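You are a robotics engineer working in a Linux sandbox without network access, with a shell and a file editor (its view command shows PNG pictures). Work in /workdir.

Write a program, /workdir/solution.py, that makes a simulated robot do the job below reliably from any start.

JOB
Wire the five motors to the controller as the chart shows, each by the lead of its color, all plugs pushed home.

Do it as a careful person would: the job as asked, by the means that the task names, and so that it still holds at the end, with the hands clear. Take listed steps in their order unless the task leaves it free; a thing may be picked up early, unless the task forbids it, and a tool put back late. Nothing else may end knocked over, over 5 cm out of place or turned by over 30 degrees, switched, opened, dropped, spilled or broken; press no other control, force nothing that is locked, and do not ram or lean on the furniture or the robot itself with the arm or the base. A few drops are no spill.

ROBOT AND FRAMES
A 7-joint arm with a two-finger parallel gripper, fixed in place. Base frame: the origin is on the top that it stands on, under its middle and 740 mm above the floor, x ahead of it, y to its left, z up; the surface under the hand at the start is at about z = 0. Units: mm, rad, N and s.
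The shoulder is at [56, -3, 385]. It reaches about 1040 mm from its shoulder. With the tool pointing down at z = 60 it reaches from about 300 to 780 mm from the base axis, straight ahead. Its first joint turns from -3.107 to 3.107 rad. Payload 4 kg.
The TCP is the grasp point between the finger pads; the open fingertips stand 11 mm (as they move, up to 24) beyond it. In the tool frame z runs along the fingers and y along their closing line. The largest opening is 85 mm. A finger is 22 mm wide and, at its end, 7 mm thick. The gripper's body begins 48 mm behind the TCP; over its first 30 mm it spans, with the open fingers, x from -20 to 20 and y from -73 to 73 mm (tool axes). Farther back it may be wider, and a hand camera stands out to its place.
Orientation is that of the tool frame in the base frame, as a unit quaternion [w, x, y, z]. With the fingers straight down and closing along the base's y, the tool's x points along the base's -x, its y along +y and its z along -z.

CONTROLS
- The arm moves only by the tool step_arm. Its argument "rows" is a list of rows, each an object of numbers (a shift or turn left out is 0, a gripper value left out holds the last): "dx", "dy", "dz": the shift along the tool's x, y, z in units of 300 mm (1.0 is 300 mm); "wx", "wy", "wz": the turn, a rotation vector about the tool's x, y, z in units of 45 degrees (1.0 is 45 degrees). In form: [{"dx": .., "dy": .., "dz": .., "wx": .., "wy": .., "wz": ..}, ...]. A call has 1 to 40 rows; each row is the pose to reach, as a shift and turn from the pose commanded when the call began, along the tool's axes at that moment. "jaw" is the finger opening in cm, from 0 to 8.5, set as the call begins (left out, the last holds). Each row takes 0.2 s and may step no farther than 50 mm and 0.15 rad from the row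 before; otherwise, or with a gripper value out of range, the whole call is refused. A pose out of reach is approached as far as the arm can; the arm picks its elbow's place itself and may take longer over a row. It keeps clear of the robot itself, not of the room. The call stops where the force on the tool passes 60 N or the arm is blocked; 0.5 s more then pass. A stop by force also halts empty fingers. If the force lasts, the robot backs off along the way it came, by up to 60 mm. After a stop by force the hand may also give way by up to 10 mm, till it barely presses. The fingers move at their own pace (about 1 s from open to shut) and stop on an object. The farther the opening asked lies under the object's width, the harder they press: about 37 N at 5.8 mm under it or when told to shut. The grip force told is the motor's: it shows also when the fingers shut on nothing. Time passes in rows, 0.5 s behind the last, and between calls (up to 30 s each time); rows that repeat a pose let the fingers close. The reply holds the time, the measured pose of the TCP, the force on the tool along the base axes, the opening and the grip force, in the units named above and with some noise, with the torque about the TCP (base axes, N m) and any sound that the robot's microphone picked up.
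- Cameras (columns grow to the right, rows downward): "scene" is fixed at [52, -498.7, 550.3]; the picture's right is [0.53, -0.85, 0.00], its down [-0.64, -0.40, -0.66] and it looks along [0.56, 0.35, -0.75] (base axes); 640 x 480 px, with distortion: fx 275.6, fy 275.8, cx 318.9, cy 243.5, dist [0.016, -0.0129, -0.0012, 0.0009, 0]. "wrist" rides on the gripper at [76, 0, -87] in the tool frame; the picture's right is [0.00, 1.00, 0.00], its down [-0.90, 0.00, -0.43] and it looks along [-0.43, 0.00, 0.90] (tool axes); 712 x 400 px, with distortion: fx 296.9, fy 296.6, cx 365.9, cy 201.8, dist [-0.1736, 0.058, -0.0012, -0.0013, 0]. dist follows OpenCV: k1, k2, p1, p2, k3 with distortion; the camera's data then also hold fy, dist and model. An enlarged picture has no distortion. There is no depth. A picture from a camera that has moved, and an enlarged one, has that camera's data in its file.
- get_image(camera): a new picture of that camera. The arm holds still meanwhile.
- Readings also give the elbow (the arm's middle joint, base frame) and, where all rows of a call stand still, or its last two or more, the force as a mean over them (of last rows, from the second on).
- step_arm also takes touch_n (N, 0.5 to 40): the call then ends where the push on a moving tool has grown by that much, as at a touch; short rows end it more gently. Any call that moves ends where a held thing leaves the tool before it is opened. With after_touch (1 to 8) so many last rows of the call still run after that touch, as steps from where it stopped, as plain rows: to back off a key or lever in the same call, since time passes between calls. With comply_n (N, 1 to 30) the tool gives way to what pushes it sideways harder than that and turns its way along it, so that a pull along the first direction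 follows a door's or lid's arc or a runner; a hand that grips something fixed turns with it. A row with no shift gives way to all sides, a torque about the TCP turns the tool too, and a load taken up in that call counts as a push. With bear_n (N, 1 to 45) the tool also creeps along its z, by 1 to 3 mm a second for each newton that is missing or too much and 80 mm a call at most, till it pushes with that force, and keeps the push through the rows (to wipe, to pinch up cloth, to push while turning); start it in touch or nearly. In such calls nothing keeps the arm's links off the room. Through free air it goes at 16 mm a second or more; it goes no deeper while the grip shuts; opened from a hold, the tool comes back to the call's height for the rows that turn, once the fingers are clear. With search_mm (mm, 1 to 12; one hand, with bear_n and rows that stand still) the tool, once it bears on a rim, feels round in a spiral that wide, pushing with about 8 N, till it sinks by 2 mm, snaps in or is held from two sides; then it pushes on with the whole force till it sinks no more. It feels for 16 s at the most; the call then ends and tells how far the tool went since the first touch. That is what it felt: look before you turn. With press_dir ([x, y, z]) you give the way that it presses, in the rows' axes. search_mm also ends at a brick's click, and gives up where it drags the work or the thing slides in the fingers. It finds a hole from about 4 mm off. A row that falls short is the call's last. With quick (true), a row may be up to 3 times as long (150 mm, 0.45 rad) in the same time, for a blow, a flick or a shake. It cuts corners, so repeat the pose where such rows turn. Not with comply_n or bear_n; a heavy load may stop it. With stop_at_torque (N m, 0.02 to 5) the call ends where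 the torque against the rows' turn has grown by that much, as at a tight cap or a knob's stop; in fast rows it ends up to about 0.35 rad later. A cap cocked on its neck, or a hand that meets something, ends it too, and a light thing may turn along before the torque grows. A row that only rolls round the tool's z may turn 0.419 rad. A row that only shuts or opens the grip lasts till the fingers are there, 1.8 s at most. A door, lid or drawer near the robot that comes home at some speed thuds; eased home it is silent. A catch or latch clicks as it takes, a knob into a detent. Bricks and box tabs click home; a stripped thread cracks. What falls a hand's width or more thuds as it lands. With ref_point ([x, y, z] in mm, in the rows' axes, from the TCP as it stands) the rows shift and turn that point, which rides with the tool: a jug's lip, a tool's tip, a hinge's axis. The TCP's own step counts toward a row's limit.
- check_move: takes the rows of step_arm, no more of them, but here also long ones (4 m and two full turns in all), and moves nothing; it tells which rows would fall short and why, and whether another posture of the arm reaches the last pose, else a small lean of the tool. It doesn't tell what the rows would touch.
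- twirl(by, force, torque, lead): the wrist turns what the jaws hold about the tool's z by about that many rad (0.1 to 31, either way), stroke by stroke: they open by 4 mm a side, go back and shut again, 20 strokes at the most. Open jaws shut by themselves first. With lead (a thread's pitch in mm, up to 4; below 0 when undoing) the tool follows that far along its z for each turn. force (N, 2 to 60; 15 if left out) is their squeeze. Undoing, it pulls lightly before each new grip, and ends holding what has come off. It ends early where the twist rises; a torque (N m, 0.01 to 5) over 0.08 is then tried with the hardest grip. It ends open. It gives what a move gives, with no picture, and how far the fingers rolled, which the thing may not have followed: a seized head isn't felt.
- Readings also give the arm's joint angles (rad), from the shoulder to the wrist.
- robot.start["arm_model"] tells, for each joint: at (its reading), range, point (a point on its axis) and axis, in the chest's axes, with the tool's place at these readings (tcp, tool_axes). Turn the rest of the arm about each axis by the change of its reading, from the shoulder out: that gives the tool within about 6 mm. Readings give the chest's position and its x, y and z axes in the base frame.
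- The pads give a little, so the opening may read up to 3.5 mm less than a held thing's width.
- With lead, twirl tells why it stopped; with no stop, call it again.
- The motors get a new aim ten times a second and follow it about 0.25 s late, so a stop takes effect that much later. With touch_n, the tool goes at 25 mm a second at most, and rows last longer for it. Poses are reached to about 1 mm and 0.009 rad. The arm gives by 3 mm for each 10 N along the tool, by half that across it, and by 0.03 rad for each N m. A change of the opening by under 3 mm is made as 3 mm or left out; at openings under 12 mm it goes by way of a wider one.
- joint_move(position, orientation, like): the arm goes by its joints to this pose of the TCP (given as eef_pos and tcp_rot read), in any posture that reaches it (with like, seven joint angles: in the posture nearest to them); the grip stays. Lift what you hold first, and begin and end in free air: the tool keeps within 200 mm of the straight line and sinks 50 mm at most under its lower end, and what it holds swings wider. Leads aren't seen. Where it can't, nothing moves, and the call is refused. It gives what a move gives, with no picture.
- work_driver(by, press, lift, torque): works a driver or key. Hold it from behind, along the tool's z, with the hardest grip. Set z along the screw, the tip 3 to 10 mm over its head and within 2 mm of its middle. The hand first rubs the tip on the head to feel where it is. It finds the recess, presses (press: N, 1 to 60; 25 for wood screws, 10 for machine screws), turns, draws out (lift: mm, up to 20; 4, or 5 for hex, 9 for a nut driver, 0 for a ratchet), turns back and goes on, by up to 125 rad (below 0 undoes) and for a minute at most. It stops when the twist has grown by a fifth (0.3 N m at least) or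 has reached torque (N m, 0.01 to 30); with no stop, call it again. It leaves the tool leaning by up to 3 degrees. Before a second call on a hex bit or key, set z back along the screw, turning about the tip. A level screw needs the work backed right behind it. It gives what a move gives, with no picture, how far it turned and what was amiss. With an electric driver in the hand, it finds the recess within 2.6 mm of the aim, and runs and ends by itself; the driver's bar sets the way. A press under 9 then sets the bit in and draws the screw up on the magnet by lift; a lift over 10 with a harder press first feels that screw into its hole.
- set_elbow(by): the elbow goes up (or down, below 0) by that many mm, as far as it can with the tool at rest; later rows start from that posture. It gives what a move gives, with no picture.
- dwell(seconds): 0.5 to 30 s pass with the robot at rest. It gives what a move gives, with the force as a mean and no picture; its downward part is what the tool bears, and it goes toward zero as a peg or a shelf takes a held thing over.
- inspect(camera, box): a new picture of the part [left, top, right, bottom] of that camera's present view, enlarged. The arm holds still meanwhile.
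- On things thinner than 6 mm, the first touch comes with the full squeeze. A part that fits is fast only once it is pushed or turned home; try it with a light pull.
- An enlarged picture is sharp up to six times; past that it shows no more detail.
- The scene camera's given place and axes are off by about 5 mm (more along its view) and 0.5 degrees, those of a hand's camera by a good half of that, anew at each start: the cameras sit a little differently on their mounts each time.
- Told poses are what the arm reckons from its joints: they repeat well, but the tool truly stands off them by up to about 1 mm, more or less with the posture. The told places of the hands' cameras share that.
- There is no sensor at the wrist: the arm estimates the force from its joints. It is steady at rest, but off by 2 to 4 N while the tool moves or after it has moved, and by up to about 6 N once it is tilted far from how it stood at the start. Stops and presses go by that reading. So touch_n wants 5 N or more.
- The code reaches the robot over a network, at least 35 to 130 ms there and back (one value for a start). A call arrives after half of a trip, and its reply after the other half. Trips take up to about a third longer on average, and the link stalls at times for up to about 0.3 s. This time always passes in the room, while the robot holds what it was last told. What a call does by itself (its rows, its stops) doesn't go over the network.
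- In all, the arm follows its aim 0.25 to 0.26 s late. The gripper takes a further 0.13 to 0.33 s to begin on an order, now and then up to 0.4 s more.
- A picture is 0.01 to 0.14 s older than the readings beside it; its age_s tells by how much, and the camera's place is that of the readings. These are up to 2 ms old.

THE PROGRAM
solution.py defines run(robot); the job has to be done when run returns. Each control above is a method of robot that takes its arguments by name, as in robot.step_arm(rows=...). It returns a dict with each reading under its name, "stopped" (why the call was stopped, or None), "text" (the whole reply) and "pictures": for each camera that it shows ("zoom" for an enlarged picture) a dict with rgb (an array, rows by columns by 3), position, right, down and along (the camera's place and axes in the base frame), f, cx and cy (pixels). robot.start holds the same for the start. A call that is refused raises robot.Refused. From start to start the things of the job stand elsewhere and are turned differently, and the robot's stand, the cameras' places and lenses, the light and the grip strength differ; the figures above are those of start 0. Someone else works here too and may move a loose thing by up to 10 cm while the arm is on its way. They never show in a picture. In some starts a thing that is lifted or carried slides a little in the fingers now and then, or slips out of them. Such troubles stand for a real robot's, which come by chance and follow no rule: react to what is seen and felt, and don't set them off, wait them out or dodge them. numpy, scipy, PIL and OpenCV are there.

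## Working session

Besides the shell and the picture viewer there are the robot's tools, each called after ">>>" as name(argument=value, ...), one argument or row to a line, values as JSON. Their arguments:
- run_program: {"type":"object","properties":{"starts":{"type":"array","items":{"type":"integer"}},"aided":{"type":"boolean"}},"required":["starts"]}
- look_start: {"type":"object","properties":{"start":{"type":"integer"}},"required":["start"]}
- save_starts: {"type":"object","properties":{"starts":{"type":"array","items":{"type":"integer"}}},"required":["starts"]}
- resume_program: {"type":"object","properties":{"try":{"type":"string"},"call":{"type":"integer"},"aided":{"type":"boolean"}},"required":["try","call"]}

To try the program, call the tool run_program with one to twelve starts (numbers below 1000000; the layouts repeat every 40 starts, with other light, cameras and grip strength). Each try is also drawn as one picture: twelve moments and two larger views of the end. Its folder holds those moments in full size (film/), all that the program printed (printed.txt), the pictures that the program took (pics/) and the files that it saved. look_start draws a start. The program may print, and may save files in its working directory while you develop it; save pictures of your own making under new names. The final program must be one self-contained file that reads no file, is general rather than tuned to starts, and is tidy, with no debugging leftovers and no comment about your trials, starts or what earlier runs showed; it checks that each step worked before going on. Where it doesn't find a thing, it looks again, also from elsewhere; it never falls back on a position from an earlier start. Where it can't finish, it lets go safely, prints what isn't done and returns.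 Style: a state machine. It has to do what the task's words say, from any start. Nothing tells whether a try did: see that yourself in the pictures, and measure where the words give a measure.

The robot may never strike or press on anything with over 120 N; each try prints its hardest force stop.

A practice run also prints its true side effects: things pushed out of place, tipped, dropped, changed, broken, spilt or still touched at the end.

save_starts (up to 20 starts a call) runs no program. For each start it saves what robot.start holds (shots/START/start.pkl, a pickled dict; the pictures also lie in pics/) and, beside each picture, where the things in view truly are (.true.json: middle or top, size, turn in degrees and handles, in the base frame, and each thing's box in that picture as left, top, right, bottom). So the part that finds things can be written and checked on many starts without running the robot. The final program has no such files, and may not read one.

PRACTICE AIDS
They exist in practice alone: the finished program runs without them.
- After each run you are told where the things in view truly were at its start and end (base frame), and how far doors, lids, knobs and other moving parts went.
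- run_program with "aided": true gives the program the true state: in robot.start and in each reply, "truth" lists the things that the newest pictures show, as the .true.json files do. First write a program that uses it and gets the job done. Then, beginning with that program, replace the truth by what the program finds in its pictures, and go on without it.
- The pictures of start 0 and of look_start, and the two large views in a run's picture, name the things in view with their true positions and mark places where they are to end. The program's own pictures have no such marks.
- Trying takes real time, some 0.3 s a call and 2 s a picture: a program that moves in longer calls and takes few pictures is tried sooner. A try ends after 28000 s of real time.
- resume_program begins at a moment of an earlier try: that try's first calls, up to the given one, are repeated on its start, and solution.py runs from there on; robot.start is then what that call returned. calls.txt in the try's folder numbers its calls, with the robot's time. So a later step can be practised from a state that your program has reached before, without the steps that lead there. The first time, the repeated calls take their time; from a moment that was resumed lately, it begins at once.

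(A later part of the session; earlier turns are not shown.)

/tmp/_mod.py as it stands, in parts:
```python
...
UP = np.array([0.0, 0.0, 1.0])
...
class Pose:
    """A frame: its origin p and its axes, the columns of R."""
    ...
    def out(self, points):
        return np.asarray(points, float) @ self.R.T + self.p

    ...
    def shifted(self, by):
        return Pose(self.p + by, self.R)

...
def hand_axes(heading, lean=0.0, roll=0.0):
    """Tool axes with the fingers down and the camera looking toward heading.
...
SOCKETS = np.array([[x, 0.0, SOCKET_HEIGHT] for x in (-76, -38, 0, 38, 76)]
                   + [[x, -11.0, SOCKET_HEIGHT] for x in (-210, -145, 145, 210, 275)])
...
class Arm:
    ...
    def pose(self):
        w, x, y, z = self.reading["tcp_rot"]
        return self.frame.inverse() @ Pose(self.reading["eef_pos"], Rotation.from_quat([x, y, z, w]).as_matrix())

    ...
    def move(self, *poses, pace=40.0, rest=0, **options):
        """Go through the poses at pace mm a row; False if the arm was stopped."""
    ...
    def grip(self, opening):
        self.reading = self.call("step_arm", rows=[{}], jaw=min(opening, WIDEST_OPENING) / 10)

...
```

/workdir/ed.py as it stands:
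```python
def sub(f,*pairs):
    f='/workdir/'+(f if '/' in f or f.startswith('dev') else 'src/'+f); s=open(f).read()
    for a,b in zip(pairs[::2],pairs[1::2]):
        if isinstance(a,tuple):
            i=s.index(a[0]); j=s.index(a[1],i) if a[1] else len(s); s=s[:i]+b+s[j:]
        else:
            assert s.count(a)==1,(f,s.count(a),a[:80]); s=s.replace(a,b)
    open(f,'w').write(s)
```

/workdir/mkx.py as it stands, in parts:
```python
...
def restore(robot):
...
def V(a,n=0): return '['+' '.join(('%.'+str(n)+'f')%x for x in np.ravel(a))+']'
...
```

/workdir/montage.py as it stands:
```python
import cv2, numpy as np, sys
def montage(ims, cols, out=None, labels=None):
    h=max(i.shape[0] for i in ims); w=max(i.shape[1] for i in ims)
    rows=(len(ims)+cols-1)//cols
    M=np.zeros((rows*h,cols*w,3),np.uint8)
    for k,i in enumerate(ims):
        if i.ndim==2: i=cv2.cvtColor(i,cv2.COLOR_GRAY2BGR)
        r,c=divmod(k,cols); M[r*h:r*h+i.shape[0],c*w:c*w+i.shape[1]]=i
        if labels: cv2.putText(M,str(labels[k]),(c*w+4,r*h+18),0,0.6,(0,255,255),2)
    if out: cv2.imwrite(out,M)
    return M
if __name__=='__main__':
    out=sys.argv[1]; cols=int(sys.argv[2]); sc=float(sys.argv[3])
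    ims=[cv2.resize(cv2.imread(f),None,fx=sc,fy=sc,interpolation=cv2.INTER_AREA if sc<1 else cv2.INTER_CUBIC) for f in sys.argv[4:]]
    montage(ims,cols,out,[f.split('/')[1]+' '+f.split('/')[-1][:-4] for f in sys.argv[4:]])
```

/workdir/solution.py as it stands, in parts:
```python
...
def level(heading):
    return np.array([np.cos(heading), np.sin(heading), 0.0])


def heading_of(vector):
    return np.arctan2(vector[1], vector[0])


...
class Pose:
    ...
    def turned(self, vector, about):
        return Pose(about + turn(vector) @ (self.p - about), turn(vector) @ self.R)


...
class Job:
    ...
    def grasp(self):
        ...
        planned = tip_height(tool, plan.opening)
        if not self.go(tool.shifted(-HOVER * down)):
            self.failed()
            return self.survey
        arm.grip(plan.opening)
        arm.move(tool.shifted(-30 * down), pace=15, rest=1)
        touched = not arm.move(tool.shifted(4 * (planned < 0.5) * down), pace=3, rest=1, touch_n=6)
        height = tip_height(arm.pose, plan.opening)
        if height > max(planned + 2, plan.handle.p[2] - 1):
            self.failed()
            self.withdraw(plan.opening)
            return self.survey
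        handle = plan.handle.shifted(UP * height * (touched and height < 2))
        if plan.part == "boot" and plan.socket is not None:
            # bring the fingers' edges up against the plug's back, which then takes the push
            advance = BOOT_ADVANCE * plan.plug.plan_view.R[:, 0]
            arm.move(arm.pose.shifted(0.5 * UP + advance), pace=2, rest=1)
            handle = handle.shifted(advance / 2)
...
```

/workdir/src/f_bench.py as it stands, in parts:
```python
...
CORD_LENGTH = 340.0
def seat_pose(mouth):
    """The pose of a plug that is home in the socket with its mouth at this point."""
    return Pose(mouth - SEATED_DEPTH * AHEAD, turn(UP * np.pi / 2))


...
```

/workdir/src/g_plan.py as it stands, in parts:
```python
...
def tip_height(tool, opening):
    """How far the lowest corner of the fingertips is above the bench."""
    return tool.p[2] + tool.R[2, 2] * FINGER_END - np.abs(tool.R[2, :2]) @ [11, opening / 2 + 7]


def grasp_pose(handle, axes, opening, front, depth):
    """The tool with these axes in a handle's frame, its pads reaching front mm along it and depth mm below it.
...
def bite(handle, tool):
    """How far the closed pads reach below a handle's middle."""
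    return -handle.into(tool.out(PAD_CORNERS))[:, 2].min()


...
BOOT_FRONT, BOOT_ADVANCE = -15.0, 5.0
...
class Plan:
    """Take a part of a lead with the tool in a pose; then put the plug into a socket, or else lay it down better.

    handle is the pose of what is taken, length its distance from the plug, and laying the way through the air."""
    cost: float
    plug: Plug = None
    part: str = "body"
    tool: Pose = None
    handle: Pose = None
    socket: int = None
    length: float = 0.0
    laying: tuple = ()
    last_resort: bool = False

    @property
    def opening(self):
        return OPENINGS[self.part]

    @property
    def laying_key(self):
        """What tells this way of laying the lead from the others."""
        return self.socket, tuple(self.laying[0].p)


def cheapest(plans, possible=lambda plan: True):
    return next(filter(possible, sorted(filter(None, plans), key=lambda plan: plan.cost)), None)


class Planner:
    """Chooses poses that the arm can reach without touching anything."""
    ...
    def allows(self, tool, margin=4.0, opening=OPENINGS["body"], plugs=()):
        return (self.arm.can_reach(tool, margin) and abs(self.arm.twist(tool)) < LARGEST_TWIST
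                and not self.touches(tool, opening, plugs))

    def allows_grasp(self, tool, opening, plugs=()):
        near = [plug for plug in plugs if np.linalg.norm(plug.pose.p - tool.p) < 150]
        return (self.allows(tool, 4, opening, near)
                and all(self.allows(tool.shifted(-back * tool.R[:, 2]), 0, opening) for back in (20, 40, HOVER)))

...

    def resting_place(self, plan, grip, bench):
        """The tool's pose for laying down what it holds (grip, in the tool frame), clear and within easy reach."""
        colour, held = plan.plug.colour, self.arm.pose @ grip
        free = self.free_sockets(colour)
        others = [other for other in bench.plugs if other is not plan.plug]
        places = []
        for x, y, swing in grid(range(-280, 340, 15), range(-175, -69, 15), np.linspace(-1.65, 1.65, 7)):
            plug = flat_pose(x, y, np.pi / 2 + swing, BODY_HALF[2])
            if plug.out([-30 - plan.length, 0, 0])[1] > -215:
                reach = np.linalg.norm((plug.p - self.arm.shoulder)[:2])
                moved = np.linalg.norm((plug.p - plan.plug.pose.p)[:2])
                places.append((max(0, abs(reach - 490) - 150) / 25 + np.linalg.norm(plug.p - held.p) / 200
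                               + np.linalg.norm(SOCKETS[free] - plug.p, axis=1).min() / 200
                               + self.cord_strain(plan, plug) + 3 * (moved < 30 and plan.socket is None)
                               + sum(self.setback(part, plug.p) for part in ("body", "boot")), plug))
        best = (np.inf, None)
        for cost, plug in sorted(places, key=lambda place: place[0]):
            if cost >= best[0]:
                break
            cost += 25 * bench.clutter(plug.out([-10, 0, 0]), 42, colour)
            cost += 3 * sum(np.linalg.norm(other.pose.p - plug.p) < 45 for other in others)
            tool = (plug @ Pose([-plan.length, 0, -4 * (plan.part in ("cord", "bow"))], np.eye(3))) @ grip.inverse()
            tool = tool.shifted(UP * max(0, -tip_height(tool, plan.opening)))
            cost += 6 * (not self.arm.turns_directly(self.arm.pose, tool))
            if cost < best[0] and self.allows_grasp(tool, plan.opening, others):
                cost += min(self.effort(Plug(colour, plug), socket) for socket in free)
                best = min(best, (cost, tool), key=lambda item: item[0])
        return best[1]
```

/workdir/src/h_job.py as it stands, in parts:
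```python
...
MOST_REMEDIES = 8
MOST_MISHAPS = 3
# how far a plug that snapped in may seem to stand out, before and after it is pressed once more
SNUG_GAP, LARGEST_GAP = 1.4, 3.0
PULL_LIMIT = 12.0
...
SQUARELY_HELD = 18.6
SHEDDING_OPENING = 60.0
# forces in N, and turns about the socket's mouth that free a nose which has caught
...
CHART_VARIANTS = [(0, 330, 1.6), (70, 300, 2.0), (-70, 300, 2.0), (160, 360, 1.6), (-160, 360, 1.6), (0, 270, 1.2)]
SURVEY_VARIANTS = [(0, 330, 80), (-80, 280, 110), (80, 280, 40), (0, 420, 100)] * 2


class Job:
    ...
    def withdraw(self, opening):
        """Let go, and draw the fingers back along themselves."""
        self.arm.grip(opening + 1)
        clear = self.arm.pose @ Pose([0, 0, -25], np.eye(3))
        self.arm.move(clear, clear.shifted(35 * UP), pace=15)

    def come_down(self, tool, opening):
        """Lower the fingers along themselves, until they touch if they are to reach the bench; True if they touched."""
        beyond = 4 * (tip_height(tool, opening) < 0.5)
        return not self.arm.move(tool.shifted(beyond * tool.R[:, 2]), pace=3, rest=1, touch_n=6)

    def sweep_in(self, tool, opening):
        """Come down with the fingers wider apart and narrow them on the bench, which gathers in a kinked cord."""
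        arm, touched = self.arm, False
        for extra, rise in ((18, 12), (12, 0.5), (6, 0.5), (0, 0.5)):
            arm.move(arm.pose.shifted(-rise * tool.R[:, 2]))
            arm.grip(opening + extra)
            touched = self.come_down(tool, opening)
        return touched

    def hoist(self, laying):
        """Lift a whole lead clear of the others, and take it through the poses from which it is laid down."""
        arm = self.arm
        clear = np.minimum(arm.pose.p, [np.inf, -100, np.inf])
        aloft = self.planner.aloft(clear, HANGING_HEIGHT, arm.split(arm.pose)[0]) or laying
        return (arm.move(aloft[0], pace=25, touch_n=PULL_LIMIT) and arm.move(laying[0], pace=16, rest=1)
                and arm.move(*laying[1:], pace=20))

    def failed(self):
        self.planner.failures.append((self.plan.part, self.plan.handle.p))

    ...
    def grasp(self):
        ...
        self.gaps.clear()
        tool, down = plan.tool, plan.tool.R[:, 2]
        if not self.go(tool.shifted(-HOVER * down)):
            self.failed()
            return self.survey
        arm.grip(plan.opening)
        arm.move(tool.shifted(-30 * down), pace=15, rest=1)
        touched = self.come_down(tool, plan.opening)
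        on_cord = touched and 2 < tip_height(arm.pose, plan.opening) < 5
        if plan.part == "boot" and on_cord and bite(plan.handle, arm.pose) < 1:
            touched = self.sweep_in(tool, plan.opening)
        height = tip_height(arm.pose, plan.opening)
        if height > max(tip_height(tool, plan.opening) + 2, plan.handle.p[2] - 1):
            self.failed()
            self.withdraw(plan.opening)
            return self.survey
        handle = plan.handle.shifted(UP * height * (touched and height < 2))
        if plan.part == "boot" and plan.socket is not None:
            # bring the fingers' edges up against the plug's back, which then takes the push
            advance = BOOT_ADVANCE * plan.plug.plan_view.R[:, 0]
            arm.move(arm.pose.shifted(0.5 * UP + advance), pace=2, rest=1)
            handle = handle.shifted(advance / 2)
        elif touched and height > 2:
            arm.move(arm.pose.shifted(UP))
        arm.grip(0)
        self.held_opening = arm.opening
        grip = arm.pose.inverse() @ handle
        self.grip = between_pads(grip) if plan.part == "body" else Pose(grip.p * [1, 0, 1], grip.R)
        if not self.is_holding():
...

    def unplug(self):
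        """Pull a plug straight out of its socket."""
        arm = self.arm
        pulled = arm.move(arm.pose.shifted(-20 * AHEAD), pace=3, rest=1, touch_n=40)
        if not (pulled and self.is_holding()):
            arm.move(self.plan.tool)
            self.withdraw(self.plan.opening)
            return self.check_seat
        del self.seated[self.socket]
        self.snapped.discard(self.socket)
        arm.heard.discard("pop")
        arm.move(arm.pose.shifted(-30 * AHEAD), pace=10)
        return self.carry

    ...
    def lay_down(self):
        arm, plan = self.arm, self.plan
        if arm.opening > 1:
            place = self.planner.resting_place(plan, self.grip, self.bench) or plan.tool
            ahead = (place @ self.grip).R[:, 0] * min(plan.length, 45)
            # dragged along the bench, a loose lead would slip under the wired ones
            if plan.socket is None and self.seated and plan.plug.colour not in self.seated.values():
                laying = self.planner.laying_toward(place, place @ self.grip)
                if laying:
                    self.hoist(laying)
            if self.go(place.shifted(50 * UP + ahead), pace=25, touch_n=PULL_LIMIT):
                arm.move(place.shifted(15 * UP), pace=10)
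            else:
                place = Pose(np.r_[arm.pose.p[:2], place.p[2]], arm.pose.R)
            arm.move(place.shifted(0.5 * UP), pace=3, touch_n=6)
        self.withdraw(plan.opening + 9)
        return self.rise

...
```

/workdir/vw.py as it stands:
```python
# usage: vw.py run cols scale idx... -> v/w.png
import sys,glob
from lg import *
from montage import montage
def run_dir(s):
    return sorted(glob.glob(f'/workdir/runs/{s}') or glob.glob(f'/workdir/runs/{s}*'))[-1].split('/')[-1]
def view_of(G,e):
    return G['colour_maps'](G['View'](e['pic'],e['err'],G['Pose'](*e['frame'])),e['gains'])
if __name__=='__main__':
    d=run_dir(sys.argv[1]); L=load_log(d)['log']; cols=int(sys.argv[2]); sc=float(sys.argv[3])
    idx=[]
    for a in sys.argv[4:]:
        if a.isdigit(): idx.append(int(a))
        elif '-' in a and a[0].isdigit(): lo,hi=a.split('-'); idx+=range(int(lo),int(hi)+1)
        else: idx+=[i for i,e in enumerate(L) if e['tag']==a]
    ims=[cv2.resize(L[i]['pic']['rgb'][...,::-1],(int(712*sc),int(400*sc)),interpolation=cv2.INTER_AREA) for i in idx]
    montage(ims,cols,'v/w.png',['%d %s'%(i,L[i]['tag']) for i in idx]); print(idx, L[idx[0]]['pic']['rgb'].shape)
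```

```bash
cd /workdir && md5sum solution.py && python - <<'EOF'
import cv2,glob,re
from montage import montage
fs=sorted(glob.glob('runs/061_start157/pics/*_zoom.png'),key=lambda f:int(re.findall(r'(\d+)_zoom',f)[0]))
ns=[int(re.findall(r'(\d+)_zoom',f)[0]) for f in fs]
print(ns)
mid=[n for n in ns if n-2 in ns and n+2 in ns and n-4 not in ns]
print(mid)
ims=[cv2.resize(cv2.imread(f'runs/061_start157/pics/{n}_zoom.png'),(356,200),interpolation=cv2.INTER_AREA) for n in mid]
montage(ims,4,'v/w.png',[str(n) for n in mid])
EOF
cat runs/0[2-5]*/printed.txt | grep -c "seated"; cat runs/0[2-5]*/printed.txt | grep -E "b\^?! " | cut -c1-170 | tail -30
```

```text
50ae309208a66ba0beaa4346eccd6411  solution.py
[702, 713, 715, 717, 750, 752, 754, 786, 788, 790, 823, 825, 827, 866, 868, 870, 889, 904, 906, 908, 931, 933, 935, 959, 961, 963, 971, 973, 975, 984, 986, 988, 1000, 1015, 1017, 1019, 1043, 1045, 1047, 1055, 1057, 1059, 1067, 1069, 1071, 1084, 1099, 1101, 1103, 1127, 1129, 1131, 1154, 1156, 1158, 1182, 1184, 1186, 1194, 1196, 1198, 1206, 1208, 1210]
[715, 752, 788, 825, 868, 906, 933, 961, 973, 986, 1017, 1045, 1057, 1069, 1101, 1129, 1156, 1184, 1196, 1208]
120
g1 g1^U g6b r0^ r5 o9b^ o9b^! o9b^! o9b^! o9b^! o9b^! o9b^! o9b^! o9b^! o9b^! o9b^! o9b^! o9b^! POP o4^ o4^U oM o9b y8^ y3+ b2b^ b7 | seated 10 cpu 165 elbow 415 J4 short
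g6 g1 r0^!lif r5^!lif r5b^!lif r0^ r5 o9b^ o4 yM y3^ y8b! y8b! yM y8b bC b2^ b7 | seated 10 snapped 10 gaps 0.5..0.6 cpu 108 elbow 304 J6 short 0
g1 g6 r0^ r5 o4^ o9b y3^ y8b bH bB b2^! b7^! b2b^! b2^! b7b^! b7^! b2b^! b2^! b7b^! b7^! b2b^! b2^! b7b^! b7^! b2b^! b2^! bH bC! bC! bB b2^! b7^! b2^! b7b^! b7^! b2^! b7b
o9^ o4 g6 g1 r0^!car r5^!car POP P4 o9b! oB! o4^U o9 r5^ r0 b2^ b7 y8b^ y3 | seated 10 snapped 10 gaps 0.4..0.8 cpu 115 elbow 439 J1 short 0
g1 g6 r5^ r0b! r0 o4^ oB o9b y3^ y8 b2b^ b7 | seated 10 snapped 10 gaps 0.0..0.8 cpu 76 elbow 425 J4 short 0
o4^ oM o9b g6 g1 rC rB r0b^ r5b! r5 b2^ b7 y3^ y8 | seated 10 snapped 10 gaps 0.4..1.1 cpu 101 elbow 390 J4 short 0
o4^ oM o9b g6 g1++ rC rB r0^ r5b! r5 b2^ b7 y3^ y8 | seated 10 snapped 10 gaps 0.6..1.0 cpu 97 elbow 390 J5 short 0
g6 g1 r5^ rB! r0 oC o4^ o9b! o9b! oM o9b y3^ y8 bC b2^ b7 | seated 10 snapped 10 gaps 0.6..1.0 cpu 117 elbow 404 J5 short 0
o4^ oM oM oM o4^U o9b~ o9b g6 g1 rB r0^ r5b! r5 b2^ b7 y3^ y8 | seated 10 snapped 10 gaps 0.3..0.9 cpu 117 elbow 384 J5 short 0
g6 g1 r0^ r5 o9b^!lin o4 o9b yM y8^!lif bC bH b2^ b7 yC yC y3^!lif y3^!lif y3^!car y3b^! y3^ yB y8!lin y8!lif y8 P1 P6 P5 | seated 10 snapped 10 gaps 0.5..1.3 cpu 215 elb
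g1 g6b r5^ r0 o4^ o9b!lin o9b yB y3^!lif y3^!lif y3b yM y8b! y8b bH b7^ b2 | seated 10 snapped 10 gaps 0.4..0.9 cpu 133 elbow 319 J6 short 0
bH g6 g1 r5^ r0 o4^! o4^! o4^++v o4 o9b bC b2^ b7!lif POP b7 o4^+ oC! o4^U oC o9b! o9b! o9b! o9b! o9b! o4^U+ oB! o4^U o9b! o9b! o9b! o9b! o9b! o9b! o4^U o9b! oM o9b! o9b!
```

View /workdir/v/w.png

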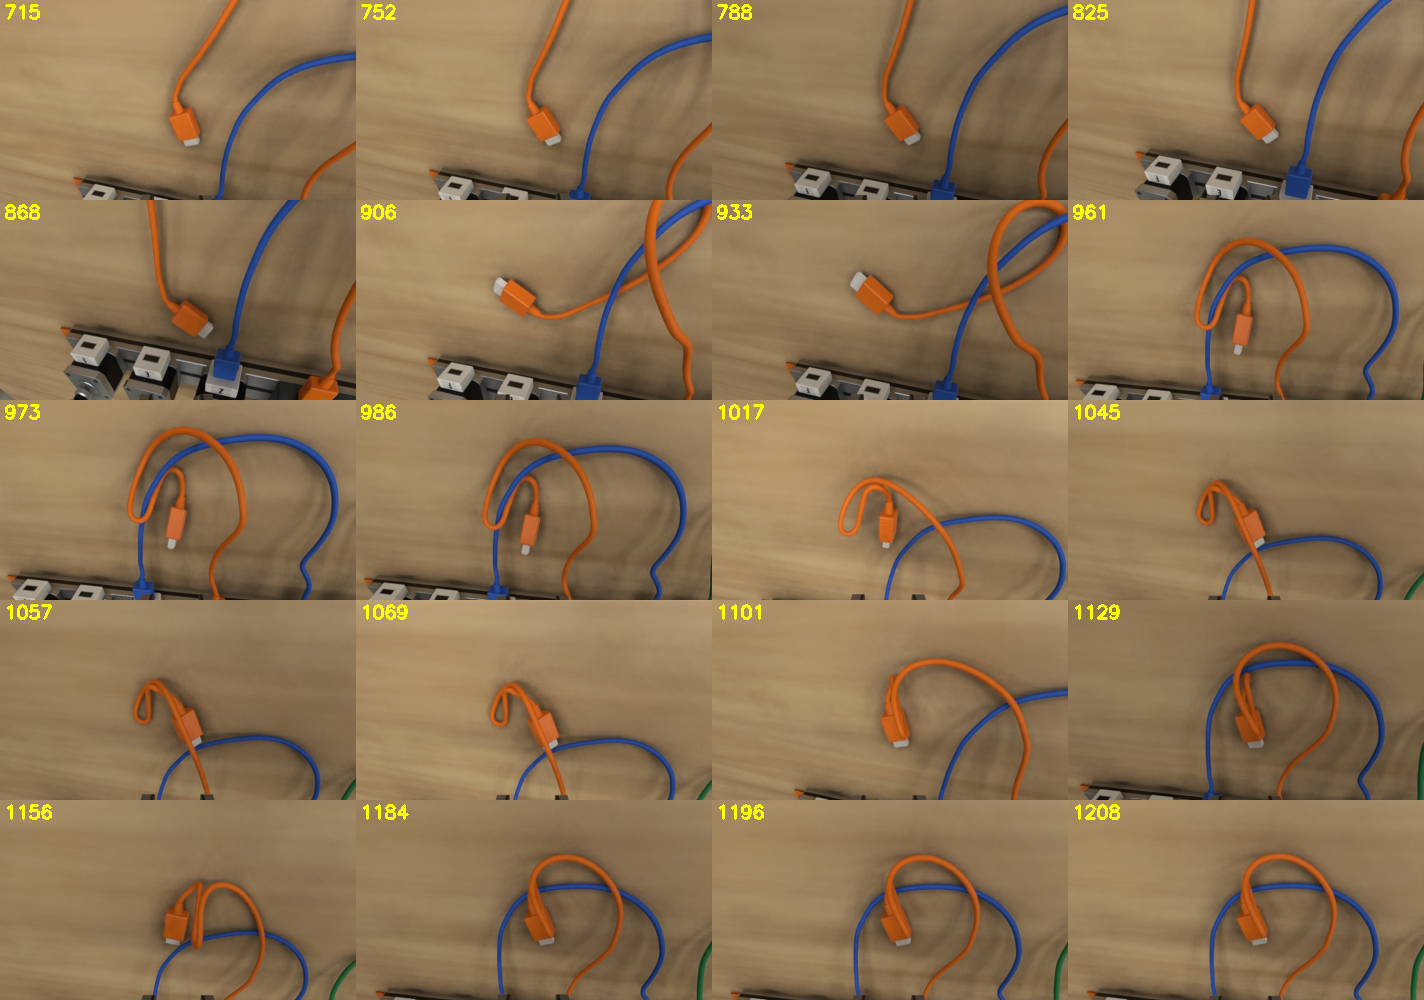

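```bash
cd /workdir && grep -n "CORD_LENGTH" src/*.py | head -3 && cp old/src_055/h_job.py /tmp/h055.py && cat > _e.py <<'EOF'
from ed import sub
s=open('src/h_job.py').read()
a=s.index('    def sweep_in('); b=s.index('    def hoist(')
open('src/h_job.py','w').write(s[:a]+s[b:])
sub('h_job.py',
'''        on_cord = touched and 2 < tip_height(arm.pose, plan.opening) < 5
        if plan.part == "boot" and on_cord and bite(plan.handle, arm.pose) < 1:
            touched = self.sweep_in(tool, plan.opening)
        height = tip_height(arm.pose, plan.opening)
''','''        height = tip_height(arm.pose, plan.opening)
        if plan.part == "boot" and touched and 2 < height < 5 and bite(plan.handle, arm.pose) < 0:
            return self.unkink
''',
'''    def unplug(self):''',
'''    def unkink(self):
        """A finger has landed on the cord behind a boot: gather that in with the hand upright, and squeeze it straight."""
        arm, plan = self.arm, self.plan
        self.failed()
        tool = grasp_pose(plan.plug.plan_view, hand_axes(0), GATHERING_OPENING, BOOT_FRONT, 9)
        arm.move(arm.pose @ Pose([0, 0, -25], np.eye(3)), pace=15)
        if self.planner.allows_grasp(tool, GATHERING_OPENING, self.bench.plugs):
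            arm.grip(GATHERING_OPENING)
            arm.move(tool.shifted(25 * UP), pace=15, rest=1)
            self.come_down(tool, GATHERING_OPENING)
            arm.move(arm.pose.shifted(0.5 * UP))
            arm.grip(0)
            self.withdraw(plan.opening)
        return self.rise

    def unplug(self):''',
'''SHEDDING_OPENING = 60.0''','''GATHERING_OPENING, SHEDDING_OPENING = 44.0, 60.0''',
'''                if laying:
                    self.hoist(laying)
''','''                if laying:
                    self.hoist(laying)
            elif plan.socket is None and self.planner.fumbles[plan.plug.colour] >= FUMBLES_TO_UNFOLD:
                arm.move(*self.planner.drawing_out(plan, self.grip, place), pace=20, touch_n=PULL_LIMIT / 2)
''',
'''MOST_MISHAPS = 3
''','''MOST_MISHAPS = 3
FUMBLES_TO_UNFOLD = 2
''')
sub('g_plan.py',
'''    def resting_place(self, plan, grip, bench):''',
'''    def drawing_out(self, plan, grip, place):
        """Poses that raise a begun lead until its cord is nearly straight, which opens the folds in it."""
        for socket in set(self.wiring[plan.plug.colour]) & set(self.seated):
            anchor = seat_pose(SOCKETS[socket]).out([-30, 0, 0])
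            end = (place @ grip).out([-30, 0, 0])
            span = CORD_LENGTH - 45 - plan.length
            height = anchor[2] + np.sqrt(max(span ** 2 - np.sum((end - anchor)[:2] ** 2), 100 ** 2))
            raised = place.shifted(UP * (height - end[2]))
            return [pose for pose in (self.arm.pose.shifted(50 * UP), raised) if self.allows(pose, 12)]
        return []

    def resting_place(self, plan, grip, bench):''')
EOF
python _e.py; rm _e.py; sed -n 1,60p src/f_bench.py
```

```text
src/f_bench.py:7:CORD_LENGTH = 340.0
src/f_bench.py:19:    while length < CORD_LENGTH - 20:
src/g_plan.py:394:            slack = CORD_LENGTH - 85 - plan.length - bends


# ---------------------------------------------------------------- what lies on the bench

AHEAD = np.array([0.0, 1.0, 0.0])
SEATED_DEPTH = 11.0
CORD_LENGTH = 340.0


def seat_pose(mouth):
    """The pose of a plug that is home in the socket with its mouth at this point."""
    return Pose(mouth - SEATED_DEPTH * AHEAD, turn(UP * np.pi / 2))


def trace_cord(points, pose):
    """Follow a cord from its plug through points of its colour: (length from the plug, pose with x toward it)."""
    point, way = pose.out([-21, 0, 0]), unit(-pose.R[:, 0])
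    length, places = 21.0, []
    while length < CORD_LENGTH - 20:
        offsets = points - point
        distance, along = np.linalg.norm(offsets, axis=1), offsets @ way
        rings = [(distance > near) & (distance < near + 5) & (along > straight * distance)
                 for near, straight in ((4, 0.75), (9, 0.82), (14, 0.85), (19, 0.88))]
        ring = next((ring for ring in rings if ring.sum() > 2), None)
        if ring is None:
            break
        step = np.average(offsets[ring], axis=0, weights=(along[ring] / distance[ring]) ** 8)
        point, way, length = point + step, unit(way + 2 * unit(step)), length + np.linalg.norm(step)
        places.append((length, flat_pose(*point[:2], heading_of(-way), max(point[2], 2.0))))
    return places


def end_of_lead(points, pose):
    """1 if a plug is the right end of its lead's bow, as seen from behind it, -1 if the left, 0 if that isn't plain."""
    places = trace_cord(points, flat_pose(*pose.p[:2], heading_of(pose.R[:, 0]), 2.0))
    turning = wrap(np.diff([heading_of(place.R[:, 0]) for _, place in places])).sum()
    return -np.sign(turning) if abs(turning) > 1.5 and places[-1][0] > 180 else 0


class Plug:
    """A loose plug, places along its cord, and the points of all else of the leads around it."""

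    def __init__(self, colour, pose, points=None, seen_close=False, end=0):
        self.colour, self.pose, self.seen_close, self.end = colour, pose, seen_close, end
        self.heading = heading_of(pose.R[:, 0])
        self.pitch = np.arcsin(pose.R[2, 0])
        self.roll = np.arctan2(pose.R[2, 1], pose.R[2, 2])
        self.plan_view = flat_pose(*pose.p[:2], self.heading, pose.p[2])
        self.cord, self.around = [], np.zeros((0, 3))
        if points:
            own = points[colour]
            x, y, _ = self.plan_view.into(own).T
            self.cord = [(length, place) for length, place in trace_cord(own[x < -21], pose) if length < 115]
            own = own[(x < -27) | (x > 20) | (np.abs(y) > np.where(x > -17, 12.5, 7))]
            for _, place in self.cord:
                own = own[np.linalg.norm((own - place.p) * [1, 1, 0.4], axis=1) > 6.5]
            self.around = np.vstack([own] + [points[other] for other in points if other != colour])

    def frame(self, roll):
        """The plug's frame, but with this roll about its length."""
```

```bash
cd /workdir && sed -i 's/span = CORD_LENGTH - 45 - plan.length/span = CORD_LENGTH - 100 - plan.length/' src/g_plan.py && cat > x9.py <<'EOF'
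def run(robot):
    job=restore(robot); arm=job.arm; job.snapped=set(job.seated)
    do=job.planner.drawing_out
    def drawing_out(*a):
        r=do(*a); print('    draw',*[V(p.p) for p in r]); return r
    job.planner.drawing_out=drawing_out
    state=job.survey; job.planner.fumbles['orange']=FUMBLES
    while state and 9 not in job.seated and (job.grasps<MOST or state!=job.grasp):
        name=state.__name__; state=state(); p=job.plan
        if name=='grasp': print('grasp',p.plug.colour,p.part,p.socket,V(p.plug.pose.p),'%.1f'%p.cost,'held',job.held_opening,'->',state.__name__)
        if name in('lift','line_up','push'): print('   ',name,'%.1f'%arm.opening,'->',state.__name__)
    print(job.seated, job.snapped, arm.heard)
FUMBLES=0; MOST=6
EOF
python mkx.py 059_start157 179 x9.py && python -c "import ast;ast.parse(open('solution.py').read())"
```

```text
(no output)
```

>>> resume_program(
  try="059_start157",
  call=644,
)

```text
start 157: the program ran to its end; ended at 1568 s after 170 calls; force stops 0; side effects: none; picture: runs/062_start157/film.png
truly, at the start (base frame, mm): red motor lead middle [711.0, -288.0, 3.0]; red plug middle [703.0, -195.0, 6.0], turned -14.0 degrees; red plug middle [762.0, -209.0, 6.0], turned -14.0 degrees; green motor lead middle [489.0, -278.0, 3.0]; green plug middle [417.0, -218.0, 6.0], turned 32.0 degrees; green plug middle [468.0, -186.0, 6.0], turned 32.0 degrees; blue motor lead middle [924.0, -194.0, 3.0]; blue plug middle [893.0, -106.0, 6.0], turned 1.0 degrees; blue plug middle [953.0, -105.0, 6.0], turned 1.0 degrees; yellow motor lead middle [289.0, -194.0, 3.0]; yellow plug middle [213.0, -139.0, 6.0], turned 35.0 degrees; yellow plug middle [261.0, -104.0, 6.0], turned 35.0 degrees;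 orange motor lead middle [649.0, -207.0, 4.0]; orange plug middle [657.0, -109.0, 6.0], turned -20.0 degrees; orange plug middle [713.0, -130.0, 6.0], turned -20.0 degrees; wiring chart middle [606.0, 176.0, 133.0], turned -1.0 degrees
truly, at the end (base frame, mm): red motor lead middle [428.0, -190.0, 17.0]; red plug middle [360.0, -109.0, 34.0], turned 1.0 degrees; red plug middle [494.0, -98.0, 34.0], turned 0.0 degrees; green motor lead middle [480.0, -190.0, 15.0]; green plug middle [425.0, -109.0, 34.0], turned 0.0 degrees; green plug middle [532.0, -98.0, 34.0], turned 0.0 degrees; blue motor lead middle [639.0, -191.0, 16.0]; blue plug middle [570.0, -98.0, 34.0], turned 1.0 degrees; blue plug middle [715.0, -109.0, 34.0], turned 0.0 degrees; yellow motor lead middle [289.0, -194.0, 3.0]; yellow plug middle [213.0, -139.0, 6.0], turned 35.0 degrees; yellow plug middle [261.0, -104.0, 6.0], turned 35.0 degrees; orange motor lead middle [662.0, -206.0, 19.0]; orange plug middle [646.0, -98.0, 34.0], turned -1.0 degrees; orange plug middle [655.0, -149.0, 6.0], turned 68.0 degrees; wiring chart middle [606.0, 176.0, 133.0], turned -1.0 degrees
grasp orange boot 9 [181 -94 6] 2.1 held 0 -> unkink
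grasp orange boot 9 [181 -92 6] 5.1 held 0 -> unkink
grasp orange body None [180 -90 7] 7.2 held 18.0 -> lift
    lift 18.0 -> lay_down
    draw [181 -92 131] [108 -88 280]
grasp orange body None [108 -91 7] 8.2 held 18.3 -> lift
    lift 18.3 -> lay_down
    draw [106 -77 131] [108 -131 269]
grasp orange boot 9 [106 -132 9] 4.0 held 6.8 -> lift
    lift 6.8 -> lay_down
grasp orange boot 9 [93 -66 6] 2.1 held 0 -> unkink
{6: 'green', 1: 'green', 5: 'red', 0: 'red', 2: 'blue', 7: 'blue', 4: 'orange'} {0, 1, 2, 4, 5, 6, 7} set()
```

```bash
cd /workdir && cp old/solution_final_055.py solution.py
```

```text
(no output)
```

```bash
cd /workdir && cat > t_mid.py <<'EOF'
import cv2,glob,re,sys
from montage import montage
d=sys.argv[1]
ns=sorted(int(re.findall(r'(\d+)_zoom',f)[0]) for f in glob.glob(f'runs/{d}/pics/*_zoom.png'))
mid=[n for n in ns if (n-2 in ns and n+2 in ns and n-4 not in ns) or (n-2 not in ns and n+2 not in ns)]
ims=[cv2.resize(cv2.imread(f'runs/{d}/pics/{n}_zoom.png'),(356,200),interpolation=cv2.INTER_AREA) for n in mid]
montage(ims,4,'v/w.png',[str(n) for n in mid]); print(mid)
EOF
python t_mid.py 062_start157; sed -n 700,740p runs/062_start157/calls.txt | tr '\n' ';'
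```

```text
[702, 715, 736, 758, 787, 816, 826, 845, 874]
700 1334.2 s step_arm;701 1334.3 s inspect;702 1337.9 s step_arm;703 1338.7 s step_arm;704 1339.9 s step_arm;705 1343.0 s step_arm;706 1344.2 s step_arm;707 1347.6 s step_arm;708 1358.8 s step_arm;709 1368.3 s step_arm;710 1369.7 s step_arm;711 1371.2 s step_arm;712 1372.4 s step_arm;713 1374.0 s step_arm;714 1375.2 s step_arm;715 1376.5 s step_arm;716 1381.6 s step_arm;717 1383.0 s step_arm;718 1385.4 s step_arm;719 1385.5 s get_image;720 1387.7 s step_arm;721 1387.9 s get_image;722 1390.3 s step_arm;723 1390.4 s get_image;724 1394.9 s step_arm;725 1395.0 s inspect;726 1397.2 s step_arm;727 1397.3 s inspect;728 1399.3 s step_arm;729 1399.4 s inspect;730 1403.2 s step_arm;731 1404.0 s step_arm;732 1405.3 s step_arm;733 1408.5 s step_arm;734 1409.8 s step_arm;735 1414.2 s step_arm;736 1426.6 s step_arm;737 1435.4 s step_arm;738 1436.9 s step_arm;739 1438.7 s step_arm;740 1439.9 s step_arm;
```

View /workdir/v/w.png

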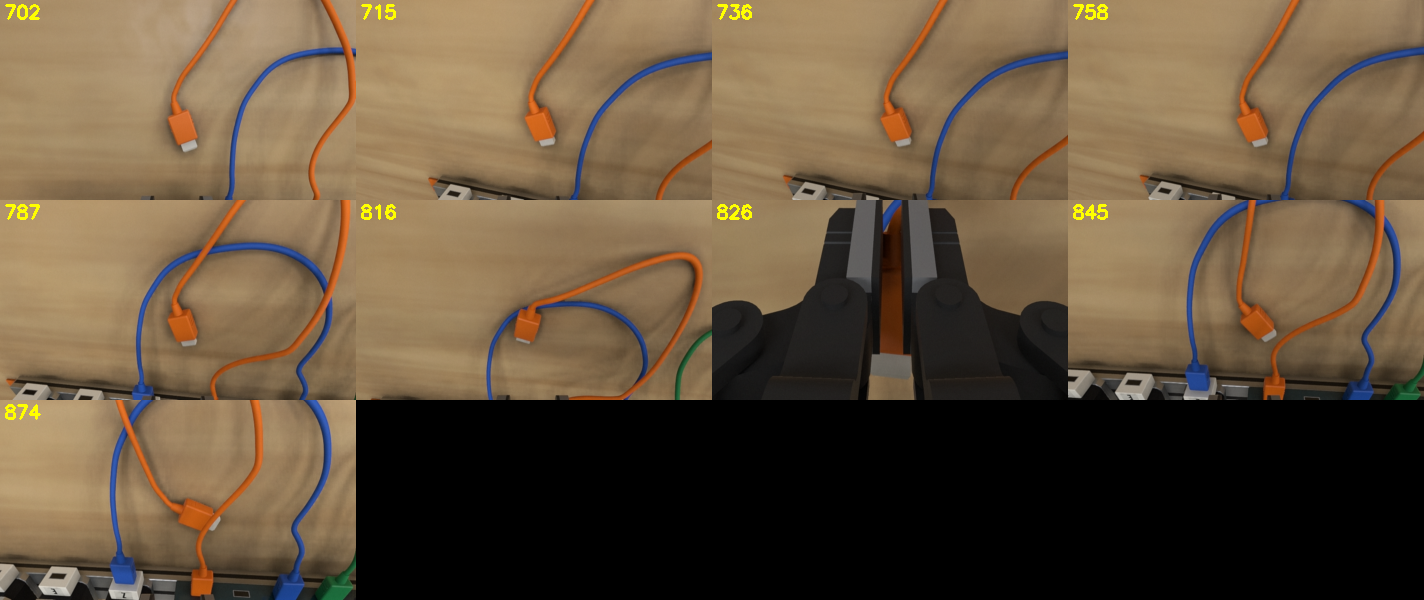

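```bash
cd /workdir && cp /tmp/h055.py src/h_job.py && python - <<'EOF'
s=open('src/g_plan.py').read()
a=s.index('    def drawing_out('); b=s.index('    def resting_place(')
open('src/g_plan.py','w').write(s[:a]+s[b:])
from ed import sub
sub('h_job.py','(0, 420, 100)]\n','(0, 420, 100)] * 2\n',
'''        if height > max(planned + 2, plan.handle.p[2] - 1):
''','''        if plan.part == "boot" and not plan.askew and planned + 2 < height < 5 and bite(plan.handle, arm.pose) < 0:
            arm.move(tool.shifted(-30 * down), pace=15)
            self.plan = plan.beside_kink()
            return self.grasp
        if height > max(planned + 2, plan.handle.p[2] - 1):
''',
'''            advance = BOOT_ADVANCE * plan.plug.plan_view.R[:, 0]
''','''            advance = BOOT_ADVANCE * level(heading_of(handle.R[:, 0]))
''')
sub('g_plan.py','''    last_resort: bool = False
''','''    last_resort: bool = False
    askew: bool = False
''',
'''        return self.socket, tuple(self.laying[0].p)
''','''        return self.socket, tuple(self.laying[0].p)

    def beside_kink(self):
        """This plan with the hand turned about the boot, for a kinked cord that is in the way of its lower finger."""
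        swing = UP * np.copysign(0.35, self.tool.R[:, 2] @ self.plug.plan_view.R[:, 1])
        tool, handle = (pose.turned(swing, self.handle.out([BOOT_FRONT, 0, 0])) for pose in (self.tool, self.handle))
        return replace(self, tool=tool, handle=handle, askew=True)
''')
EOF
cat > x9.py <<'EOF'
def run(robot):
    job=restore(robot); arm=job.arm; job.snapped=set(job.seated)
    g=arm.grip
    def grip(o):
        if o==0: print('    closing at tip %.1f'%tip_height(arm.pose,arm.opening))
        g(o)
    arm.grip=grip
    state=job.survey
    while state and 9 not in job.seated and (job.grasps<MOST or state!=job.grasp):
        name=state.__name__; state=state(); p=job.plan
        if name=='grasp': print('grasp',p.plug.colour,p.part,p.socket,V(p.plug.pose.p),'%.1f'%p.cost,'held',job.held_opening,'->',state.__name__)
        if name in('lift','line_up','push'): print('   ',name,'%.1f'%arm.opening,'->',state.__name__)
    print(job.seated, job.snapped, arm.heard)
MOST=7
EOF
python mkx.py 059_start157 179 x9.py && python -c "import ast;ast.parse(open('solution.py').read())"; diff old/src_055/h_job.py src/h_job.py | head -30
```

```text
24c24
< SURVEY_VARIANTS = [(0, 330, 80), (-80, 280, 110), (80, 280, 40), (0, 420, 100)]
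---
> SURVEY_VARIANTS = [(0, 330, 80), (-80, 280, 110), (80, 280, 40), (0, 420, 100)] * 2
272a273,276
>         if plan.part == "boot" and not plan.askew and planned + 2 < height < 5 and bite(plan.handle, arm.pose) < 0:
>             arm.move(tool.shifted(-30 * down), pace=15)
>             self.plan = plan.beside_kink()
>             return self.grasp
280c284
<             advance = BOOT_ADVANCE * plan.plug.plan_view.R[:, 0]
---
>             advance = BOOT_ADVANCE * level(heading_of(handle.R[:, 0]))
```

>>> resume_program(
  try="059_start157",
  call=644,
)

```text
start 157: the program ran to its end; ended at 1545 s after 167 calls; force stops 0; side effects: none; picture: runs/063_start157/film.png
truly, at the start (base frame, mm): red motor lead middle [711.0, -288.0, 3.0]; red plug middle [703.0, -195.0, 6.0], turned -14.0 degrees; red plug middle [762.0, -209.0, 6.0], turned -14.0 degrees; green motor lead middle [489.0, -278.0, 3.0]; green plug middle [417.0, -218.0, 6.0], turned 32.0 degrees; green plug middle [468.0, -186.0, 6.0], turned 32.0 degrees; blue motor lead middle [924.0, -194.0, 3.0]; blue plug middle [893.0, -106.0, 6.0], turned 1.0 degrees; blue plug middle [953.0, -105.0, 6.0], turned 1.0 degrees; yellow motor lead middle [289.0, -194.0, 3.0]; yellow plug middle [213.0, -139.0, 6.0], turned 35.0 degrees; yellow plug middle [261.0, -104.0, 6.0], turned 35.0 degrees; orange motor lead middle [649.0, -207.0, 4.0]; orange plug middle [657.0, -109.0, 6.0], turned -20.0 degrees; orange plug middle [713.0, -130.0, 6.0], turned -20.0 degrees; wiring chart middle [606.0, 176.0, 133.0], turned -1.0 degrees
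truly, at the end (base frame, mm): red motor lead middle [428.0, -190.0, 17.0]; red plug middle [360.0, -109.0, 34.0], turned 1.0 degrees; red plug middle [494.0, -98.0, 34.0], turned 0.0 degrees; green motor lead middle [481.0, -190.0, 15.0]; green plug middle [425.0, -109.0, 34.0], turned 0.0 degrees; green plug middle [532.0, -98.0, 34.0], turned 0.0 degrees; blue motor lead middle [639.0, -191.0, 17.0]; blue plug middle [570.0, -98.0, 34.0], turned 1.0 degrees; blue plug middle [715.0, -109.0, 34.0], turned 0.0 degrees; yellow motor lead middle [289.0, -194.0, 3.0]; yellow plug middle [213.0, -139.0, 6.0], turned 35.0 degrees; yellow plug middle [261.0, -104.0, 6.0], turned 35.0 degrees; orange motor lead middle [693.0, -214.0, 17.0]; orange plug middle [646.0, -98.0, 34.0], turned 0.0 degrees; orange plug middle [757.0, -155.0, 6.0], turned 23.0 degrees; wiring chart middle [606.0, 176.0, 133.0], turned -1.0 degrees
grasp orange boot 9 [181 -94 6] 2.1 held 0 -> grasp
    closing at tip -0.5
grasp orange boot 9 [181 -94 6] 2.1 held 6.5 -> lift
    lift 6.5 -> lay_down
grasp orange boot 9 [100 -78 6] 2.1 held 0 -> grasp
    closing at tip -0.2
grasp orange boot 9 [100 -78 6] 2.1 held 3.1 -> rise
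    closing at tip -0.5
grasp orange boot 9 [97 -70 7] 5.3 held 7.8 -> lift
    lift 7.1 -> lay_down
    closing at tip 26.6
grasp orange body 4 [76 -11 34] 8.5 held 18.0 -> unplug
    line_up 18.0 -> push
    push 26.7 -> survey
grasp orange boot 9 [186 -72 6] 2.1 held 0 -> grasp
{6: 'green', 1: 'green', 5: 'red', 0: 'red', 2: 'blue', 7: 'blue', 4: 'orange'} {0, 1, 2, 4, 5, 6, 7} {'snap'}
```

```bash
cd /workdir && cp old/solution_final_055.py solution.py
```

```text
(no output)
```

```bash
cd /workdir && python t_mid.py 063_start157
```

```text
[702, 715, 730, 750, 783, 796, 815, 834, 848, 863]
```

View /workdir/v/w.png

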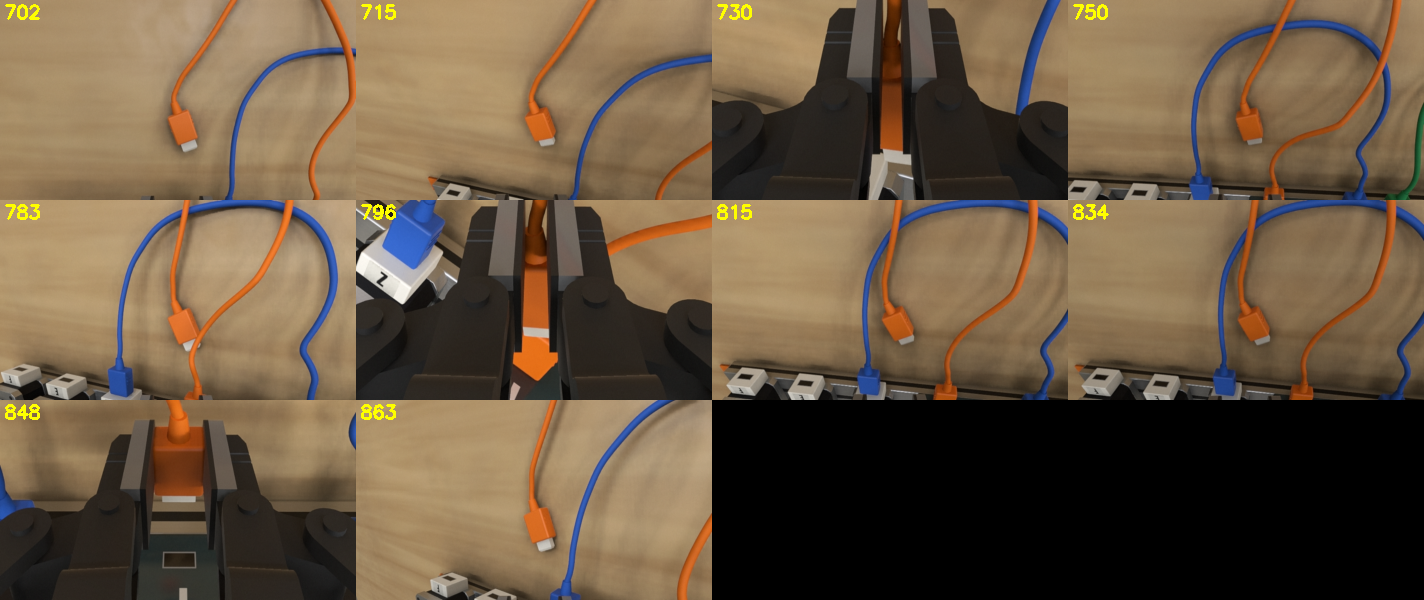

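```bash
cd /workdir && sed -i 's/^MOST=7/MOST=22/' x9.py && python mkx.py 059_start157 179 x9.py && python -c "import ast;ast.parse(open('solution.py').read())"
```

```text
(no output)
```

>>> resume_program(
  try="059_start157",
  call=644,
)

```text
start 157: the program ran to its end; ended at 2232 s after 528 calls; force stops 0; side effects: none; picture: runs/064_start157/film.png
truly, at the start (base frame, mm): red motor lead middle [711.0, -288.0, 3.0]; red plug middle [703.0, -195.0, 6.0], turned -14.0 degrees; red plug middle [762.0, -209.0, 6.0], turned -14.0 degrees; green motor lead middle [489.0, -278.0, 3.0]; green plug middle [417.0, -218.0, 6.0], turned 32.0 degrees; green plug middle [468.0, -186.0, 6.0], turned 32.0 degrees; blue motor lead middle [924.0, -194.0, 3.0]; blue plug middle [893.0, -106.0, 6.0], turned 1.0 degrees; blue plug middle [953.0, -105.0, 6.0], turned 1.0 degrees; yellow motor lead middle [289.0, -194.0, 3.0]; yellow plug middle [213.0, -139.0, 6.0], turned 35.0 degrees; yellow plug middle [261.0, -104.0, 6.0], turned 35.0 degrees; orange motor lead middle [649.0, -207.0, 4.0]; orange plug middle [657.0, -109.0, 6.0], turned -20.0 degrees; orange plug middle [713.0, -130.0, 6.0], turned -20.0 degrees; wiring chart middle [606.0, 176.0, 133.0], turned -1.0 degrees
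truly, at the end (base frame, mm): red motor lead middle [429.0, -190.0, 17.0]; red plug middle [360.0, -109.0, 34.0], turned 1.0 degrees; red plug middle [494.0, -98.0, 34.0], turned 0.0 degrees; green motor lead middle [480.0, -190.0, 15.0]; green plug middle [425.0, -109.0, 34.0], turned 0.0 degrees; green plug middle [532.0, -98.0, 34.0], turned 0.0 degrees; blue motor lead middle [638.0, -191.0, 17.0]; blue plug middle [570.0, -98.0, 34.0], turned 1.0 degrees; blue plug middle [715.0, -109.0, 34.0], turned 0.0 degrees; yellow motor lead middle [289.0, -194.0, 3.0]; yellow plug middle [213.0, -139.0, 6.0], turned 35.0 degrees; yellow plug middle [261.0, -104.0, 6.0], turned 35.0 degrees; orange motor lead middle [719.0, -189.0, 16.0]; orange plug middle [646.0, -98.0, 34.0], turned 1.0 degrees; orange plug middle [815.0, -106.0, 7.0], turned -4.0 degrees; wiring chart middle [606.0, 176.0, 133.0], turned -1.0 degrees
grasp orange boot 9 [181 -94 6] 2.1 held 0 -> grasp
    closing at tip 0.1
grasp orange boot 9 [181 -94 6] 2.1 held 6.5 -> lift
    lift 6.5 -> lay_down
grasp orange boot 9 [98 -76 6] 2.1 held 0 -> grasp
    closing at tip -0.1
grasp orange boot 9 [98 -76 6] 2.1 held 5.9 -> lift
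    lift 5.9 -> lay_down
    closing at tip 1.8
grasp orange boot 9 [98 -75 6] 5.1 held 3.1 -> rise
    closing at tip 1.2
grasp orange boot 9 [95 -72 6] 8.1 held 7.1 -> lift
    lift 7.1 -> lay_down
    closing at tip 26.8
grasp orange body 4 [76 -11 34] 8.5 held 18.0 -> unplug
    line_up 18.0 -> push
    push 26.7 -> survey
grasp orange boot 9 [190 -73 6] 2.1 held 0 -> grasp
    closing at tip -0.2
grasp orange boot 9 [190 -73 6] 2.1 held 6.8 -> lift
    lift 6.8 -> lay_down
    closing at tip 0.1
grasp orange body None [102 -79 6] 7.0 held 18.0 -> lift
    lift 18.0 -> lay_down
    closing at tip 27.4
grasp orange body 4 [76 -11 34] 8.5 held 18.0 -> unplug
    line_up 18.0 -> push
    push 26.7 -> survey
grasp orange boot 9 [236 -111 6] 2.1 held 0 -> grasp
    closing at tip 0.1
grasp orange boot 9 [236 -111 6] 2.1 held 6.8 -> lift
    lift 6.8 -> lay_down
    closing at tip 1.3
grasp orange boot 9 [121 -80 6] 2.1 held 5.9 -> lift
    lift 2.8 -> lay_down
    closing at tip 1.4
grasp orange boot 9 [111 -97 6] 2.4 held 3.1 -> rise
    closing at tip 27.3
grasp orange body 4 [76 -11 34] 8.5 held 18.0 -> unplug
    line_up 18.0 -> push
    push 26.7 -> survey
grasp orange boot 9 [263 -68 6] 2.1 held 0 -> grasp
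    closing at tip 0.3
grasp orange boot 9 [263 -68 6] 2.1 held 7.1 -> lift
    lift 7.1 -> lay_down
    closing at tip -0.2
grasp orange boot 9 [110 -109 6] 4.8 held 7.8 -> lift
    lift 7.1 -> carry
    line_up 7.1 -> push
    push 6.5 -> lay_down
    closing at tip 0.0
grasp orange boot 9 [108 -108 6] 6.8 held 7.8 -> lift
    lift 7.8 -> carry
    line_up 7.8 -> push
    push 15.2 -> check_seat
{6: 'green', 1: 'green', 5: 'red', 0: 'red', 2: 'blue', 7: 'blue', 4: 'orange', 9: 'orange'} {0, 1, 2, 4, 5, 6, 7} set()
```

```bash
cd /workdir && cp old/solution_final_055.py solution.py
```

```text
(no output)
```

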